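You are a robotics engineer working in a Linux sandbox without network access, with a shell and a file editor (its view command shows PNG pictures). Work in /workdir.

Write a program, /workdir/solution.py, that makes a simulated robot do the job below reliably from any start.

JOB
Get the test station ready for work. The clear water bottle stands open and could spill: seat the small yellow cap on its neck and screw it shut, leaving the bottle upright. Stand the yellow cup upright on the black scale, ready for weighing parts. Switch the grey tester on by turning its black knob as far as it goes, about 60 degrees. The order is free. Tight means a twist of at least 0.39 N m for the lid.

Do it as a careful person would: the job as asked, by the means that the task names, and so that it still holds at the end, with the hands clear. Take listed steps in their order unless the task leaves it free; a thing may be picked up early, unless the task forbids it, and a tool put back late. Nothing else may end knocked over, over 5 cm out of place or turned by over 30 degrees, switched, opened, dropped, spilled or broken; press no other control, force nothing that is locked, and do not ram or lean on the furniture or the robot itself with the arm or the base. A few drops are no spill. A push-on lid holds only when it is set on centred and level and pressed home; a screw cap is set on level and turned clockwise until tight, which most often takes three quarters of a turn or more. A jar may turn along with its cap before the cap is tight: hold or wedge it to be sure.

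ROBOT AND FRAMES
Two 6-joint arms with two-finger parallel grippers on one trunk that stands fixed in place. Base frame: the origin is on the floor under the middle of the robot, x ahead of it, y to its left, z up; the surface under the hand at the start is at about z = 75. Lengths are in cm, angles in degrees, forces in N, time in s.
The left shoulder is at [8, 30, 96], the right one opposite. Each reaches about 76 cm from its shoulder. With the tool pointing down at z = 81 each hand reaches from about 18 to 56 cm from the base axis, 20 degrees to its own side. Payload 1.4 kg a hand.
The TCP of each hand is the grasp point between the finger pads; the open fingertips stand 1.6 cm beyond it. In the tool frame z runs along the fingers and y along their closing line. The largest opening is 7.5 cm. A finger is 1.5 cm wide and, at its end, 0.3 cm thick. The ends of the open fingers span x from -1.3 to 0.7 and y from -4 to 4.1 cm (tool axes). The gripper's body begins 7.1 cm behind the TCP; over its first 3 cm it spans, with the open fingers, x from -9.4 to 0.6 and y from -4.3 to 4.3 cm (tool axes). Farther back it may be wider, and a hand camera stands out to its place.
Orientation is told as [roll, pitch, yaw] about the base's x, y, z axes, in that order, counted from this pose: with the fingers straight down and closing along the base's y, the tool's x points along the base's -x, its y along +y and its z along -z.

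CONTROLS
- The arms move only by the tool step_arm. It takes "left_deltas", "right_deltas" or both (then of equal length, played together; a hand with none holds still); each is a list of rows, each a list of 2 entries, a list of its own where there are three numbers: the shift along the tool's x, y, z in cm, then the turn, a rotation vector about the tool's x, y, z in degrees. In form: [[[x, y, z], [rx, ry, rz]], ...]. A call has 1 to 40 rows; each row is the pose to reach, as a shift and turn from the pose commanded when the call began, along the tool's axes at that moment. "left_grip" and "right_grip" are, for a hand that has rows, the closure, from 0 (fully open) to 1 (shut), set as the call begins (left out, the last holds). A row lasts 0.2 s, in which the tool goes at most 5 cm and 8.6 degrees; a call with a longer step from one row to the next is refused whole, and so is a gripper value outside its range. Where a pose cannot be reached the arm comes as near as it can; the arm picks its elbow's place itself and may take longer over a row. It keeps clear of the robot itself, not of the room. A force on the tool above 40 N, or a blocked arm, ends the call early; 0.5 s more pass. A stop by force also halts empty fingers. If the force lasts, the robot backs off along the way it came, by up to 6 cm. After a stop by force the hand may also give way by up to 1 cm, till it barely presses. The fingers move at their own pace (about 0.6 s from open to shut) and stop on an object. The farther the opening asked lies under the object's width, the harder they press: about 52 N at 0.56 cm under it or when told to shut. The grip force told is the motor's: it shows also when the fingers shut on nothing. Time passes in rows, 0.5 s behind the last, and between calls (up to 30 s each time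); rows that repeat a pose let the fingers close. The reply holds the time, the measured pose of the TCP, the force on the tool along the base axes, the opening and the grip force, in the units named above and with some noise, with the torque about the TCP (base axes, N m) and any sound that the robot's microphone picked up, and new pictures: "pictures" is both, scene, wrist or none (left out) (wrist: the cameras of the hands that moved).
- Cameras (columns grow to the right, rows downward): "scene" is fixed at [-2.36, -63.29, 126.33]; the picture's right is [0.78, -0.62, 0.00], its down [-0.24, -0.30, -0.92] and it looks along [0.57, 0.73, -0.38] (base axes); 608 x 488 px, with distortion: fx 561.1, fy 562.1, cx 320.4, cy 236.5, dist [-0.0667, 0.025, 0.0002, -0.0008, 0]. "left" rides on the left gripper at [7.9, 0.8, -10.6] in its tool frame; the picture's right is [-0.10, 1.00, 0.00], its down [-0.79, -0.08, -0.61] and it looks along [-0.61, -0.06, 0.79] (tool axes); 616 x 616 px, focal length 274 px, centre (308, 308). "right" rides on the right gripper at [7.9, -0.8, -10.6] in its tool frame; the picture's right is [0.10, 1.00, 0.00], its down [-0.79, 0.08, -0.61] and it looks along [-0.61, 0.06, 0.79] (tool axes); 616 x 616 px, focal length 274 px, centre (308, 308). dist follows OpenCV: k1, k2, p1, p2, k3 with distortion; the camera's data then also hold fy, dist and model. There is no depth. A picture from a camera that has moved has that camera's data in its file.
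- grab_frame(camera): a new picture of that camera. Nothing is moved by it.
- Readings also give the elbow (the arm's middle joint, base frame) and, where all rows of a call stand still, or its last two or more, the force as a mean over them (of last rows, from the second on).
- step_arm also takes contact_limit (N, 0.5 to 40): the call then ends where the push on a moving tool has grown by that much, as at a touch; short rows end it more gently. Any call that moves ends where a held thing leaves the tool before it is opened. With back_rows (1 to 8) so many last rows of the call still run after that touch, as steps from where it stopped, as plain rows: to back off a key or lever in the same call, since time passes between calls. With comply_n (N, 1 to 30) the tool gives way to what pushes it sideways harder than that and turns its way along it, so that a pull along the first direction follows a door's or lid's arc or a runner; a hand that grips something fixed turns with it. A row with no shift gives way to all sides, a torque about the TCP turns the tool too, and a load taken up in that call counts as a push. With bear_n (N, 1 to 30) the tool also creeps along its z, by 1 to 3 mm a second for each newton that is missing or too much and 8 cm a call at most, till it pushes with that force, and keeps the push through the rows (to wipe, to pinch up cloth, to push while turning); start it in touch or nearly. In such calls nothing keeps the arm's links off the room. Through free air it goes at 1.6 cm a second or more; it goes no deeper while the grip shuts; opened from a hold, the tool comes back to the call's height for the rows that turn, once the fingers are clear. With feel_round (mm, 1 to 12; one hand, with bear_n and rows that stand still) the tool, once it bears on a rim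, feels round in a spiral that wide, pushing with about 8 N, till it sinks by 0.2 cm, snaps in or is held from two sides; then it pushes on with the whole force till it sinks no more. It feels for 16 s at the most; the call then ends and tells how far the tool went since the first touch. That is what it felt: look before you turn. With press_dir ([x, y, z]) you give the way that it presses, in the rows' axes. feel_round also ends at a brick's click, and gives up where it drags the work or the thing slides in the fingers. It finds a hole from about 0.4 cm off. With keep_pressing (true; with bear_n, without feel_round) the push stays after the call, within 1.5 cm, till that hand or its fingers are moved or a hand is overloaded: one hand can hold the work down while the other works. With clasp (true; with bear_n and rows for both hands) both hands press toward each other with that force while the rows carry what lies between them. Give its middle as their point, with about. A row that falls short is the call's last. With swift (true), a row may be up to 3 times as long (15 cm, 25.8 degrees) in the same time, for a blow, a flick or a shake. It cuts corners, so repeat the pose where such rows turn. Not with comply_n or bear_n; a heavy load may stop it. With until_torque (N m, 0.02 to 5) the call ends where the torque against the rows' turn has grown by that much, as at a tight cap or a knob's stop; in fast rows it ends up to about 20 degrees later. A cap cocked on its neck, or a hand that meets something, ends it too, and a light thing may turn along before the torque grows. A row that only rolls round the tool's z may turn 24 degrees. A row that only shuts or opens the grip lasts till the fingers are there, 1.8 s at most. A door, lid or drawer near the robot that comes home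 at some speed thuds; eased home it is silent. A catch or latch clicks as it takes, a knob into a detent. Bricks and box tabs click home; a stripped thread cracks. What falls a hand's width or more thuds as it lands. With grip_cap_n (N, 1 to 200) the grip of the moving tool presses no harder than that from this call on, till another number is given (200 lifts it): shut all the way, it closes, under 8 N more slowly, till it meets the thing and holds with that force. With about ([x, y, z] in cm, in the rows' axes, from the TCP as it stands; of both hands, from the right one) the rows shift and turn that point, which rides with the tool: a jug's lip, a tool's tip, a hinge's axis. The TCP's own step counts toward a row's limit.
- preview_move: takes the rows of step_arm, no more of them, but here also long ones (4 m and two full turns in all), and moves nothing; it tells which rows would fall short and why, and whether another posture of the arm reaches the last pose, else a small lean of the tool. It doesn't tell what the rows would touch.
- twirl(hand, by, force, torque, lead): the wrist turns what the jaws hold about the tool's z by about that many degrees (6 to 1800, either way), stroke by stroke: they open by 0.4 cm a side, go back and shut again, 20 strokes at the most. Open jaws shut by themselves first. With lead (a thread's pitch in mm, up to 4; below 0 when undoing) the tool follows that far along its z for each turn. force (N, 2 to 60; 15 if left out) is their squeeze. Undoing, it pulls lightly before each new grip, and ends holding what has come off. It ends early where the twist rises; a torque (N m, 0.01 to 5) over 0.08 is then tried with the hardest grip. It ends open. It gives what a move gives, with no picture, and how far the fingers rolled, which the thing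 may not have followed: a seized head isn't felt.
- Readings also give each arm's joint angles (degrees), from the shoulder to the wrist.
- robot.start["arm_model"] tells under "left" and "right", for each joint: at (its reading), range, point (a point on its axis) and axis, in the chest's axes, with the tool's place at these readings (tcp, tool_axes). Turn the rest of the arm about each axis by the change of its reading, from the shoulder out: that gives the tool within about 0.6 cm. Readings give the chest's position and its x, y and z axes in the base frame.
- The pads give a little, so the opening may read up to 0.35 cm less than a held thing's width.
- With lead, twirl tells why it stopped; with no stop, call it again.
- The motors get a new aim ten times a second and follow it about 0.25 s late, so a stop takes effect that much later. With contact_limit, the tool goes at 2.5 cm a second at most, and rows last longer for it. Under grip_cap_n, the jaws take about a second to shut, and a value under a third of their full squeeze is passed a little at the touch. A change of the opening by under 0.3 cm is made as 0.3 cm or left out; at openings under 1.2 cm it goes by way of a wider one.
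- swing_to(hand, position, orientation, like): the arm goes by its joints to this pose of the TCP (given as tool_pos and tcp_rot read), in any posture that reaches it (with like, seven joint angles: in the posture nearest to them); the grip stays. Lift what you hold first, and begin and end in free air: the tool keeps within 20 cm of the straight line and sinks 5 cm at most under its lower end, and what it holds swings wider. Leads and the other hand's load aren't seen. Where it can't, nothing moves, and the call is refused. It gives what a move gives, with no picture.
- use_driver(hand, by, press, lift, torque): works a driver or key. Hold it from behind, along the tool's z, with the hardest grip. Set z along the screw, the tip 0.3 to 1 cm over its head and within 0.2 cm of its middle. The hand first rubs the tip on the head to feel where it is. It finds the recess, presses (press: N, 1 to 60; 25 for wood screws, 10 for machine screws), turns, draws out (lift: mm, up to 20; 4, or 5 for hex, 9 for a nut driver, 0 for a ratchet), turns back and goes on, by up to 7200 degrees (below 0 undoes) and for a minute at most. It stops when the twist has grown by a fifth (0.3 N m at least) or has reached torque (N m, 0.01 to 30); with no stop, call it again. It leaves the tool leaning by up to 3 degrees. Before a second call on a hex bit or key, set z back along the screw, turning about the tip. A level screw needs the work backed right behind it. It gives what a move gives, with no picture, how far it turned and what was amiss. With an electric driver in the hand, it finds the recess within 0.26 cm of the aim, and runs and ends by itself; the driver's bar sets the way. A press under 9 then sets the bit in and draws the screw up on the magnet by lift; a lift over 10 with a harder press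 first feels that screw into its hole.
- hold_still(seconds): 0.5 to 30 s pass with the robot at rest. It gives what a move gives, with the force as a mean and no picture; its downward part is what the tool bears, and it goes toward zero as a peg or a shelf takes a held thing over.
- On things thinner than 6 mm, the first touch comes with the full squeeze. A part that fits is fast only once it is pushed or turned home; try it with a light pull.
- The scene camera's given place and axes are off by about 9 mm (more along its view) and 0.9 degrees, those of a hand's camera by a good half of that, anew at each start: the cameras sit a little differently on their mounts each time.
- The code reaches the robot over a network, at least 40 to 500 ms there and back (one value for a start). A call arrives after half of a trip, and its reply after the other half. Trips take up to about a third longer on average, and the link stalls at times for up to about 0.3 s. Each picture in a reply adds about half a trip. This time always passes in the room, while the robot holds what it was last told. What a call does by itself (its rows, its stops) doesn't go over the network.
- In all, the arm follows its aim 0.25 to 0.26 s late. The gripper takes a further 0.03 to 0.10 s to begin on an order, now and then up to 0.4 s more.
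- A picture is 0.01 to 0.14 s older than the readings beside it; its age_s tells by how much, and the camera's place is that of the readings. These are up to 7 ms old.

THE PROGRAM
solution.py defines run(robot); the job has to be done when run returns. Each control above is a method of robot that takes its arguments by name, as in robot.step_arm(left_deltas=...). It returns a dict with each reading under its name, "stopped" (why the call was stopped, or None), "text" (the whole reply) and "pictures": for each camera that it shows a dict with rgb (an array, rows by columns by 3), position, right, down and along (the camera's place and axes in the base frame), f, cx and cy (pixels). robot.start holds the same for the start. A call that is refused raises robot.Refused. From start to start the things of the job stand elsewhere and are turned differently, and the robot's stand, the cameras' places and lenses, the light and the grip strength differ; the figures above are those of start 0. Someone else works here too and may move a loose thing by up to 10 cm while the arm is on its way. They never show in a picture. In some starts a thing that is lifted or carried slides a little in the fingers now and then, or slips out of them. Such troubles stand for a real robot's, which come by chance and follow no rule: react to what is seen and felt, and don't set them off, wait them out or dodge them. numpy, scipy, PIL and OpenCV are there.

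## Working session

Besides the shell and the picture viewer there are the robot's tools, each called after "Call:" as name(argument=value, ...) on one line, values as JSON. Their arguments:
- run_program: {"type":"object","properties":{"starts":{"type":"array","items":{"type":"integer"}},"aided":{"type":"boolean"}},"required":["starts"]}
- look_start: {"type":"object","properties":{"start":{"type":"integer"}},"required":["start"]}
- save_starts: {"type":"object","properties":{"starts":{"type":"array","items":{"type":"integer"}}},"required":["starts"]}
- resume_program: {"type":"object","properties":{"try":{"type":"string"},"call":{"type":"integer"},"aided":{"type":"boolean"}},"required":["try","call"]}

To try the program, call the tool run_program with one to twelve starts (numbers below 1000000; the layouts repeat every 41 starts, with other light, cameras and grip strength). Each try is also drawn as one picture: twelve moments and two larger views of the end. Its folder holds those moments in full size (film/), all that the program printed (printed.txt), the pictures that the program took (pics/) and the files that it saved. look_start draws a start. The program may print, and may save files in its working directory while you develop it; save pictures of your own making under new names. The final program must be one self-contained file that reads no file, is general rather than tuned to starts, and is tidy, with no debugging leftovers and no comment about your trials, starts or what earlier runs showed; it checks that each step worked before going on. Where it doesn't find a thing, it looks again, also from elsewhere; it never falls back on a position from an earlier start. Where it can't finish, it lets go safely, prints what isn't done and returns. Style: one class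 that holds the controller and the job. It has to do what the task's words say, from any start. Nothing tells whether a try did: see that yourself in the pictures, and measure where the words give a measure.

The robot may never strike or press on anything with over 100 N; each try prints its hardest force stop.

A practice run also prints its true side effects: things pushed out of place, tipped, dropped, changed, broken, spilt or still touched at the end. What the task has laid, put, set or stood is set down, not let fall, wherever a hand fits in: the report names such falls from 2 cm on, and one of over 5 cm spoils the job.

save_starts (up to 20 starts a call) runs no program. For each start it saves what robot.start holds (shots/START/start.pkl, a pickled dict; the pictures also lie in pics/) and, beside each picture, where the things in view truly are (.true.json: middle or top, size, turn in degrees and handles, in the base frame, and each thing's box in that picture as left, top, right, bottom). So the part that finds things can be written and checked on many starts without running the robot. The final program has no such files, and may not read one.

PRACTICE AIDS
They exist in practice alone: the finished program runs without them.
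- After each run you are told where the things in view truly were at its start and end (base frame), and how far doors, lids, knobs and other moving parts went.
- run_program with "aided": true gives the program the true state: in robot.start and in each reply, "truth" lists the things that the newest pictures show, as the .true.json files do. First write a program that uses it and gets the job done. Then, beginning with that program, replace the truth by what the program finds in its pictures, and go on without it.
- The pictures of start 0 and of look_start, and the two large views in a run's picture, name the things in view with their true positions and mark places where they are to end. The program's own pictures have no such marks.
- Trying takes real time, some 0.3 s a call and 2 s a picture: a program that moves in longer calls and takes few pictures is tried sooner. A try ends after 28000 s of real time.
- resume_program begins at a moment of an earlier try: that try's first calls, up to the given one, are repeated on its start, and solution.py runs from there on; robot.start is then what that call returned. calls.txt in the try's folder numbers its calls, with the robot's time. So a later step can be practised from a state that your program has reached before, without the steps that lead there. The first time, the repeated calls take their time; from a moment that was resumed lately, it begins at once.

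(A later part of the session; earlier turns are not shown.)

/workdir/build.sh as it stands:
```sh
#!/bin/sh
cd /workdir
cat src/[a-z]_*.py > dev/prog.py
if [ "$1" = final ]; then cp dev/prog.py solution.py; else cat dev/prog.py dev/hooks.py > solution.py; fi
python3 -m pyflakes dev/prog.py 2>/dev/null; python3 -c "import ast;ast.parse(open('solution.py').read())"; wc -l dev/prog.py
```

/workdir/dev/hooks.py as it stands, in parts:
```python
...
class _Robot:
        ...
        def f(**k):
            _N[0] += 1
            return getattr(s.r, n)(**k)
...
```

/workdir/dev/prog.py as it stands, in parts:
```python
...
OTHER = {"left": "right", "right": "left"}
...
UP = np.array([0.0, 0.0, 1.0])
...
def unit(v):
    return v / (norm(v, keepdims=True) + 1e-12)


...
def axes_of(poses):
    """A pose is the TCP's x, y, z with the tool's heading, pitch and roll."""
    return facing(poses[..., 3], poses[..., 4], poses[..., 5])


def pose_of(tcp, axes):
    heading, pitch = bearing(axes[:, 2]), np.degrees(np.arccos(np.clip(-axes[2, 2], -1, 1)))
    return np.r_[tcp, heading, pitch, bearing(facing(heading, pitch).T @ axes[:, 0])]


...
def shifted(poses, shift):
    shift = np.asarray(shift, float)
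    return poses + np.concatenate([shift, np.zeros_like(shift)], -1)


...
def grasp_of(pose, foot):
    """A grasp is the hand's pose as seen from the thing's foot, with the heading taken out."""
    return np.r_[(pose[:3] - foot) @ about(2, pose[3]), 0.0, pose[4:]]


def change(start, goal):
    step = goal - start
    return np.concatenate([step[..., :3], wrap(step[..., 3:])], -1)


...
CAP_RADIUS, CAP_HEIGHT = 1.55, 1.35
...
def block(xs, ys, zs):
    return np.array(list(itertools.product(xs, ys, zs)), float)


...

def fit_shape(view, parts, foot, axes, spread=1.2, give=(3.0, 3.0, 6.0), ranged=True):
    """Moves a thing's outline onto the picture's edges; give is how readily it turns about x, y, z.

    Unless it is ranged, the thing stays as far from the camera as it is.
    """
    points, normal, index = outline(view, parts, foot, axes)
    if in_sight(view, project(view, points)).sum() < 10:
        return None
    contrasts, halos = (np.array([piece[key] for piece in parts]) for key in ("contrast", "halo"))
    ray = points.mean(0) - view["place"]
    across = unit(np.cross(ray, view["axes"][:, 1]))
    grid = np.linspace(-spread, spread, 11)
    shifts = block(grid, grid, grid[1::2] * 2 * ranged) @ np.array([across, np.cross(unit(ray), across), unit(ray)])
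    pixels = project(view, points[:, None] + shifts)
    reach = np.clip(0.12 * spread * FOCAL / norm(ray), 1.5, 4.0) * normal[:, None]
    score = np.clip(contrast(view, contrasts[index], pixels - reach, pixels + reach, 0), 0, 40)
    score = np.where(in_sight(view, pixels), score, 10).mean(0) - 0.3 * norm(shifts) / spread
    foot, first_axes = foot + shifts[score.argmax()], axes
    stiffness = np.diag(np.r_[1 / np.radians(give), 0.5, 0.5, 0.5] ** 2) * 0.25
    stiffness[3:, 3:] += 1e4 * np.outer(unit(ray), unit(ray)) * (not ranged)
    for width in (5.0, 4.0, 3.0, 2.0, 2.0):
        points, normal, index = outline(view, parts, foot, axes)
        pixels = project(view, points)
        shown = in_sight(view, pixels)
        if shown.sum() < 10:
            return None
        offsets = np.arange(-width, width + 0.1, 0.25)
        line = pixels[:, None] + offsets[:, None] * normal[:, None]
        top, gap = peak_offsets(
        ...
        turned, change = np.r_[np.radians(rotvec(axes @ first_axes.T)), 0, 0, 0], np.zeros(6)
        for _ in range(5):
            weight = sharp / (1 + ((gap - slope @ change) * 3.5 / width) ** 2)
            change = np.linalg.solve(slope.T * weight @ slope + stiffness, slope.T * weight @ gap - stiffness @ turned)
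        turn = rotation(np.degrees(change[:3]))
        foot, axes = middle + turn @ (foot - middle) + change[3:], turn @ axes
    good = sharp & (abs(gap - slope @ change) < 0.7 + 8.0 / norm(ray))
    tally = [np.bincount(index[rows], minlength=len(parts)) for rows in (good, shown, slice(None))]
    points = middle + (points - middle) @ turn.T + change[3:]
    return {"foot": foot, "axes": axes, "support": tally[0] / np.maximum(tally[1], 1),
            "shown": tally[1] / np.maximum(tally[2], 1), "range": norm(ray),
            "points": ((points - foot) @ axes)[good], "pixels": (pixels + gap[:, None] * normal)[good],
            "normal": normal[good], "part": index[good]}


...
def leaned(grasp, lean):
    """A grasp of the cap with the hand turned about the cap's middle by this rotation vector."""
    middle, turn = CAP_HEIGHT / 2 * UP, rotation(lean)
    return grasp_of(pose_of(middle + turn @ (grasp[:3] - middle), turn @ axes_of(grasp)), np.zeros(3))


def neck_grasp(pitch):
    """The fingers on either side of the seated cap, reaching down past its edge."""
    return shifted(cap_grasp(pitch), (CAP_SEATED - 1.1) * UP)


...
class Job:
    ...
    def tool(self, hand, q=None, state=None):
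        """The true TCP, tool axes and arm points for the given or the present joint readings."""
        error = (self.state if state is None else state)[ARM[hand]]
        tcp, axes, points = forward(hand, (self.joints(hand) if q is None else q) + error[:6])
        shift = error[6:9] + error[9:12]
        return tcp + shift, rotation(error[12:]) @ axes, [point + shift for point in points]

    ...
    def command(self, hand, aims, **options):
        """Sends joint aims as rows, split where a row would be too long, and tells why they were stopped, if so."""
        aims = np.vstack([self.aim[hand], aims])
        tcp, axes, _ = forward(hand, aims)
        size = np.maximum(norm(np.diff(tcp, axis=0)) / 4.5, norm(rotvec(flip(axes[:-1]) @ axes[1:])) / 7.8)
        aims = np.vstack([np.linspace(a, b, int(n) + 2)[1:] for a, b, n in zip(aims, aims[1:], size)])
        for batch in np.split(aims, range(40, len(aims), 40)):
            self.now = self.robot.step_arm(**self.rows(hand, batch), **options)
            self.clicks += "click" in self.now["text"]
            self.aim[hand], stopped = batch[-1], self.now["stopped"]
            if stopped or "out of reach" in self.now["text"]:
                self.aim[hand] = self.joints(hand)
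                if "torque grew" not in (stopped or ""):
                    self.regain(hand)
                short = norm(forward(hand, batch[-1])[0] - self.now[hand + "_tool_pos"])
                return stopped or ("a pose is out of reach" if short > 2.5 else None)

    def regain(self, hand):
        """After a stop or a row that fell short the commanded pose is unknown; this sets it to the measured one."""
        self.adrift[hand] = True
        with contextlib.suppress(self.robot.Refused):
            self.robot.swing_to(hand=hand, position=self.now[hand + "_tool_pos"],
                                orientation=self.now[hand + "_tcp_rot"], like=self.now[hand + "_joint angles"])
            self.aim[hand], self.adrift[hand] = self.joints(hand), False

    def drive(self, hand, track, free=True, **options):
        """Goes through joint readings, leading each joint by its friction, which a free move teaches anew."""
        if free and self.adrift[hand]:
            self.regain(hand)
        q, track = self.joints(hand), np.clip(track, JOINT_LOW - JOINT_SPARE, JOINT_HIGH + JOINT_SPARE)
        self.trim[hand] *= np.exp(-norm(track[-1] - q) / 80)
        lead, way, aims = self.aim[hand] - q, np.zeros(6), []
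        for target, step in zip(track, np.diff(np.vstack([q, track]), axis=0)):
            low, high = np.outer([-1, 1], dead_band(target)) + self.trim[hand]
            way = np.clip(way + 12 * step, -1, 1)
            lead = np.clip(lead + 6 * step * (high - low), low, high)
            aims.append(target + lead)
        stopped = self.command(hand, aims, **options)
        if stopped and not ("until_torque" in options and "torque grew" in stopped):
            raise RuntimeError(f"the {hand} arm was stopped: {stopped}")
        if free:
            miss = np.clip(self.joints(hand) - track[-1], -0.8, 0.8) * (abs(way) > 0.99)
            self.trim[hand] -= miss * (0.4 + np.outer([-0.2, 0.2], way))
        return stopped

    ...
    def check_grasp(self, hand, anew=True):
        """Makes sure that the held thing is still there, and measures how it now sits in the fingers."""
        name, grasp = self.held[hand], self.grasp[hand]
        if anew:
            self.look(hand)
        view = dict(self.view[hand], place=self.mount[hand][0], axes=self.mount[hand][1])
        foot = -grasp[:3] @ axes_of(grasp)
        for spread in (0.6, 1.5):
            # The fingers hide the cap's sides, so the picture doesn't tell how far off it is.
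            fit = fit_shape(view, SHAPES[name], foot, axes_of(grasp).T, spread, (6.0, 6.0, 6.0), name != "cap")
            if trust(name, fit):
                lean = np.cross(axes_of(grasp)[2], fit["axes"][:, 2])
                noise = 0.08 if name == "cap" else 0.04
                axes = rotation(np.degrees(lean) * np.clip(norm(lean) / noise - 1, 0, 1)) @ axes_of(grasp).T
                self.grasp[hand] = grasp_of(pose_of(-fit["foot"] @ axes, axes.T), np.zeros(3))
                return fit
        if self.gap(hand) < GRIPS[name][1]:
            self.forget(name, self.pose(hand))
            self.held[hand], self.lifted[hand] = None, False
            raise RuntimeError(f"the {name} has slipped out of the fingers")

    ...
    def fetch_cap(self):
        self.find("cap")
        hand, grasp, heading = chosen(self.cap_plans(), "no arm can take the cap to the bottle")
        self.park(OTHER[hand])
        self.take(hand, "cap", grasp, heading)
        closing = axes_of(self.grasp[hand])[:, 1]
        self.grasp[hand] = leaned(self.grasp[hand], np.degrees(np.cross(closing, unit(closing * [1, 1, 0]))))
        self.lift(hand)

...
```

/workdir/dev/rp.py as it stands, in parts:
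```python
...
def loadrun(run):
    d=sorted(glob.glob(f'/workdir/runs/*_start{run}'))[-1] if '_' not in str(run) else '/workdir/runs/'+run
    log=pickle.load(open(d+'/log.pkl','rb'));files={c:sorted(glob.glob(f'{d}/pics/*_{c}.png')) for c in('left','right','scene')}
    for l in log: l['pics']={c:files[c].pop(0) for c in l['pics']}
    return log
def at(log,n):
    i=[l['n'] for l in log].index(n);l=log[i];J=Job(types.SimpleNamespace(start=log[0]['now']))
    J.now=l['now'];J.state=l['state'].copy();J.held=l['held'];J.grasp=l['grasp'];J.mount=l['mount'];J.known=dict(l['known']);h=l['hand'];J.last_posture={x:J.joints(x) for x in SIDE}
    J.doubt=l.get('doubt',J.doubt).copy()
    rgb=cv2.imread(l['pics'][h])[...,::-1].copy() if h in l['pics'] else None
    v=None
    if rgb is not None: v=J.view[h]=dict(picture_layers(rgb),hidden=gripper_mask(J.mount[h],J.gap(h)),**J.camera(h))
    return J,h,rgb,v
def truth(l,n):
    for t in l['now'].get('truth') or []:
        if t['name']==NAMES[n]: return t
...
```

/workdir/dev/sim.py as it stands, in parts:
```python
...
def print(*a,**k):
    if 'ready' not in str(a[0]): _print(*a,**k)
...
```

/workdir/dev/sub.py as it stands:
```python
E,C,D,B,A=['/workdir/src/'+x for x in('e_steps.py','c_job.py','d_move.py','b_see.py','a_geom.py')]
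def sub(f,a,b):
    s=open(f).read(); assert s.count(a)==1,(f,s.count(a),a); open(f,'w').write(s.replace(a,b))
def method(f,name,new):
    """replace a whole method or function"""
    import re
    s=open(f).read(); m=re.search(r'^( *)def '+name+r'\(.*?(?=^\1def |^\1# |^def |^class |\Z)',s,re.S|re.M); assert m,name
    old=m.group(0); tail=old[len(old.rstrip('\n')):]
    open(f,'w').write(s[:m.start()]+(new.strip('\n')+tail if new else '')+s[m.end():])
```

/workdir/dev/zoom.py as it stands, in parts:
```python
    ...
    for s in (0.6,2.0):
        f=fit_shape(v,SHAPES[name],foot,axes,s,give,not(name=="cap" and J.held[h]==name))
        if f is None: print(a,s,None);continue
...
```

View /tmp/k.png

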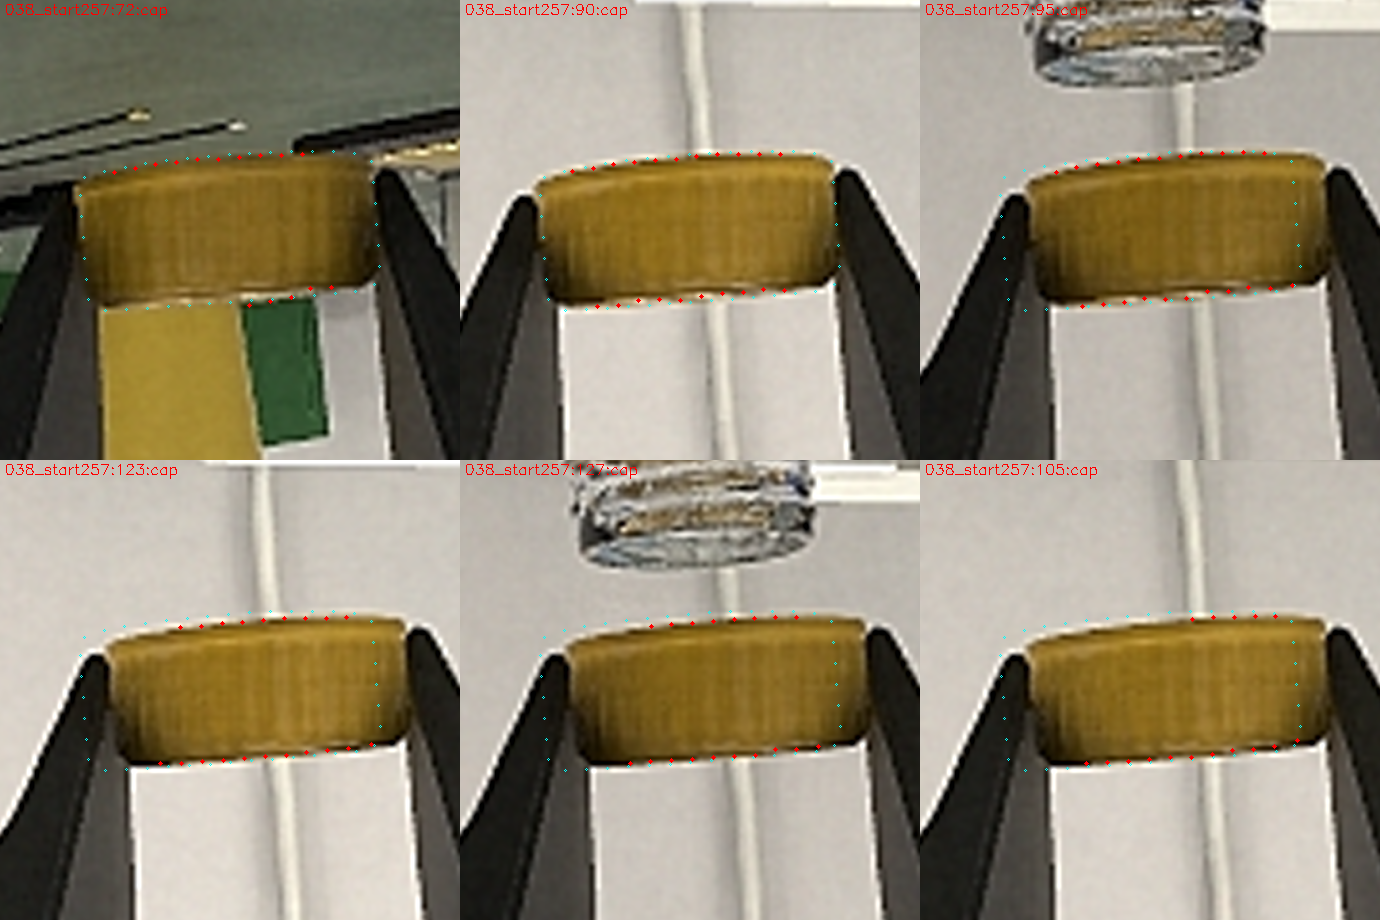

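```bash
cd /workdir; export OMP_NUM_THREADS=1; cat > /tmp/ed.py <<'EOF'
exec(open('/workdir/dev/sub.py').read())
sub(B,'give=(3.0, 3.0, 6.0), ranged=True):','give=(3.0, 3.0, 6.0), pinned=False):')
sub(B,'''    Unless it is ranged, the thing stays as far from the camera as it is.
''','''    A pinned thing shifts only up and down the picture.
''')
sub(B,'''    shifts = block(grid, grid, grid[1::2] * 2 * ranged) @ np.array([across, np.cross(unit(ray), across), unit(ray)])
''','''    ways = np.array([np.cross(unit(ray), across), across, unit(ray)])
    shifts = (block(grid, (0,), (0,)) if pinned else block(grid, grid, grid[1::2] * 2)) @ ways
''')
sub(B,'''    stiffness[3:, 3:] += 1e4 * np.outer(unit(ray), unit(ray)) * (not ranged)
''','''    stiffness[3:, 3:] += 1e4 * pinned * ways[1:].T @ ways[1:]
''')
sub(B,'''    points = middle + (points - middle) @ turn.T + change[3:]
    return {''','''    points = middle + (points - middle) @ turn.T + change[3:]
    return None if good.sum() < 5 else {''')
sub(D,'''            # The fingers hide the cap's sides, so the picture doesn't tell how far off it is.
''','''            # The fingers hide the cap's sides, so the picture tells only how high it sits.
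''')
sub(D,'(6.0, 6.0, 6.0), name != "cap")','(6.0, 6.0, 6.0), name == "cap")')
sub(E,'''        closing = axes_of(self.grasp[hand])[:, 1]
        self.grasp[hand] = leaned(self.grasp[hand], np.degrees(np.cross(closing, unit(closing * [1, 1, 0]))))
''','''        self.grasp[hand] = squared(self.grasp[hand])
''')
sub(C,'''def neck_grasp(pitch):''','''def squared(grasp):
    """A grasp of the cap once the fingers have centred it between them and set it square to their pads."""
    closing = axes_of(grasp)[:, 1]
    grasp = shifted(grasp, (CAP_HEIGHT / 2 * UP - grasp[:3]) @ closing * closing)
    return leaned(grasp, np.degrees(np.cross(closing, unit(closing * [1, 1, 0]))))


def neck_grasp(pitch):''')
sub(D,'''        if stopped and not ("until_torque" in options and "torque grew" in stopped):
''','''        if stopped and free:
''')
sub(D,'''        """Goes through joint readings, leading each joint by its friction, which a free move teaches anew."""''',
'''        """Goes through joint readings, leading each joint by its friction.

        A free move teaches the friction anew and must not be stopped; one in touch tells why it was, if so.
        """''')
sub(D,'''                if "torque grew" not in (stopped or ""):
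                    self.regain(hand)
''','''                if "torque grew" not in (stopped or ""):
                    self.adrift[OTHER[hand]] |= OTHER[hand] in (stopped or "")
                    self.regain(hand)
''')
EOF
python3 /tmp/ed.py; grep -n "ranged" src/*.py dev/*.py | grep -v prog.py | cut -c1-120; sed -i 's/not(name=="cap" and J.held\[h\]==name))/name=="cap" and J.held[h]==name)/' dev/zoom.py; ./build.sh; sed -n '/return None if good/,+4p' src/b_see.py
cat > dev/capfit.py <<'EOF'
exec(open('/workdir/dev/rp.py').read())
import re
for d in sorted(glob.glob('/workdir/runs/03[68]_start*')):
    run=d.split('/')[-1];log=loadrun(run);txt=open(d+'/log.txt').read()
    ns=[int(m) for m in re.findall(r'^(\d+) +grasp (?:cap|None)',txt,re.M)]
    g=None;out=[]
    for n in ns[:4]:
        J,h,rgb,v=at(log,n)
        if J.held[h]!='cap': continue
        J.grasp=dict(J.grasp)
        g=squared(J.grasp[h]) if g is None else g
        J.grasp[h]=g;f=J.check_grasp(h,anew=False);g=J.grasp[h]
        l=[x for x in log if x['n']==n][0];tr=truth(l,'cap');tcp,ax,_=J.tool(h)
        c=(np.array([0,0,.65])-g[:3])@axes_of(g)
        out.append(f"{'--' if f is None else round(f['support'][0]*100)} p{g[4]:.0f} t{tr['tilt'] if tr else ''} {c}")
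    print(run[4:],*out,sep=' |')
EOF
python3 dev/capfit.py
```

```text
1483 dev/prog.py
    return None if good.sum() < 5 else {"foot": foot, "axes": axes, "support": tally[0] / np.maximum(tally[1], 1),
            "shown": tally[1] / np.maximum(tally[2], 1), "range": norm(ray),
            "points": ((points - foot) @ axes)[good], "pixels": (pixels + gap[:, None] * normal)[good],
            "normal": normal[good], "part": index[good]}

start246 |91 p52 t1 [0.24 0.04 1.23] |100 p52 t2 [0.27 0.03 1.22] |100 p52 t1 [0.27 0.02 1.19]
start254 |88 p52 t1 [0.41 0.04 1.39] |100 p52 t3 [0.39 0.1  1.36] |96 p52 t3 [0.45 0.17 1.35]
start257 |-- p52 t0 [ 0.28 -0.    1.22] |100 p52 t1 [ 0.29 -0.01  1.19] |100 p52 t1 [ 0.34 -0.04  1.18]
start260 |86 p42 t0 [0.17 0.   1.26] |86 p42 t1 [0.19 0.01 1.25] |95 p42 t1 [0.21 0.02 1.22]
start262 |88 p52 t1 [ 0.37 -0.03  1.36] |84 p52 t2 [ 0.39 -0.06  1.36] |84 p52 t2 [ 0.4  -0.11  1.35]
start275 |87 p42 t0 [ 0.17 -0.    1.31] |87 p42 t1 [0.19 0.02 1.31] |87 p42 t0 [0.19 0.03 1.31] |92 p42 t3 [0.36 0.03 1.39]
start279 |100 p42 t0 [ 0.34 -0.01  1.17] |100 p42 t1 [0.36 0.   1.17] |100 p42 t0 [0.37 0.   1.16]
start280 |-- p42 t1 [ 0.15 -0.    1.34] |91 p42 t5 [0.17 0.   1.33] |86 p42 t2 [ 0.17 -0.    1.31] |86 p42 t4 [0.19 0.01 1.3 ]
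start257 |-- p52 t0 [0.23 0.   1.19] |100 p52 t0 [ 0.26 -0.03  1.18] |100 p52 t1 [ 0.27 -0.08  1.16] |100 p56 t1 [ 0.4 -0.1  1.2]
start275 |96 p42 t0 [0.2  0.   1.32] |92 p42 t0 [ 0.24 -0.01  1.33] |92 p42 t0 [ 0.25 -0.03  1.31]
start280 |83 p42 t0 [ 0.18 -0.01  1.31] |92 p42 t1 [0.29 0.02 1.36] |92 p42 t1 [0.32 0.01 1.37]
start4101 |-- p48 t1 [ 0.17 -0.    1.27] |100 p48 t0 [ 0.18 -0.01  1.25] |100 p48 t0 [ 0.19 -0.02  1.24]
start4103 |-- p42 t0 [ 0.19 -0.    1.26] |91 p42 t0 [0.25 0.   1.27] |91 p42 t0 [0.26 0.   1.24]
start4105 |91 p48 t0 [0.17 0.   1.31] |91 p48 t0 [0.2  0.01 1.32] |96 p48 t0 [0.21 0.02 1.3 ]
```

```bash
cd /workdir; export OMP_NUM_THREADS=1; cat > /tmp/ed.py <<'EOF'
exec(open('/workdir/dev/sub.py').read())
sub(D,'''                self.grasp[hand] = grasp_of(pose_of(-fit["foot"] @ axes, axes.T), np.zeros(3))
''','''                foot = fit["foot"] + (fit["axes"] - axes) @ fit["points"].mean(0)
                self.grasp[hand] = grasp_of(pose_of(-foot @ axes, axes.T), np.zeros(3))
''')
sub(B,'''    return None if good.sum() < 5 else {"foot": foot, "axes": axes, "support": tally[0] / np.maximum(tally[1], 1),
''','''    if good.sum() < 5:
        return None
    return {"foot": foot, "axes": axes, "support": tally[0] / np.maximum(tally[1], 1),
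''')
EOF
python3 /tmp/ed.py; ./build.sh; python3 dev/capfit.py
```

```text
1486 dev/prog.py
start246 |91 p52 t1 [0.23 0.03 1.24] |100 p52 t2 [0.2  0.07 1.22] |100 p52 t1 [0.2  0.1  1.22]
start254 |88 p52 t1 [0.4 0.  1.4] |100 p52 t3 [ 0.37 -0.02  1.38] |100 p52 t3 [ 0.38 -0.04  1.38]
start257 |-- p52 t0 [ 0.28 -0.    1.22] |100 p52 t1 [ 0.24 -0.    1.18] |100 p52 t1 [0.24 0.01 1.18]
start260 |86 p42 t0 [ 0.15 -0.01  1.26] |86 p42 t1 [ 0.16 -0.01  1.26] |95 p42 t1 [ 0.17 -0.01  1.26]
start262 |88 p52 t1 [ 0.38 -0.03  1.35] |84 p52 t2 [ 0.39 -0.05  1.36] |84 p52 t2 [ 0.39 -0.07  1.35]
start275 |87 p42 t0 [0.17 0.   1.31] |87 p42 t1 [0.18 0.   1.32] |87 p42 t0 [0.18 0.01 1.32] |-- p42 t3 [0.18 0.01 1.32]
start279 |100 p42 t0 [0.33 0.   1.18] |100 p42 t1 [0.34 0.   1.18] |100 p42 t0 [0.34 0.   1.18]
start280 |-- p42 t1 [ 0.15 -0.    1.34] |91 p42 t5 [0.15 0.   1.34] |83 p42 t2 [ 0.14 -0.    1.33] |86 p42 t4 [0.16 0.   1.34]
start257 |-- p52 t0 [0.23 0.   1.19] |100 p52 t0 [ 0.24 -0.02  1.2 ] |100 p52 t1 [ 0.22 -0.03  1.18] |-- p52 t1 [ 0.22 -0.03  1.18]
start275 |96 p42 t0 [0.2  0.   1.33] |92 p42 t0 [0.22 0.   1.34] |92 p42 t0 [0.22 0.   1.34]
start280 |83 p42 t0 [ 0.23 -0.01  1.3 ] |92 p42 t1 [0.29 0.01 1.34] |92 p42 t1 [0.31 0.   1.36]
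start4101 |-- p48 t1 [ 0.17 -0.    1.27] |100 p48 t0 [ 0.17 -0.    1.26] |100 p48 t0 [0.17 0.   1.27]
start4103 |-- p42 t0 [ 0.19 -0.    1.26] |91 p42 t0 [0.22 0.   1.28] |91 p42 t0 [0.22 0.   1.27]
start4105 |91 p48 t0 [ 0.18 -0.    1.31] |91 p48 t0 [ 0.19 -0.    1.32] |96 p48 t0 [0.19 0.   1.32]
```

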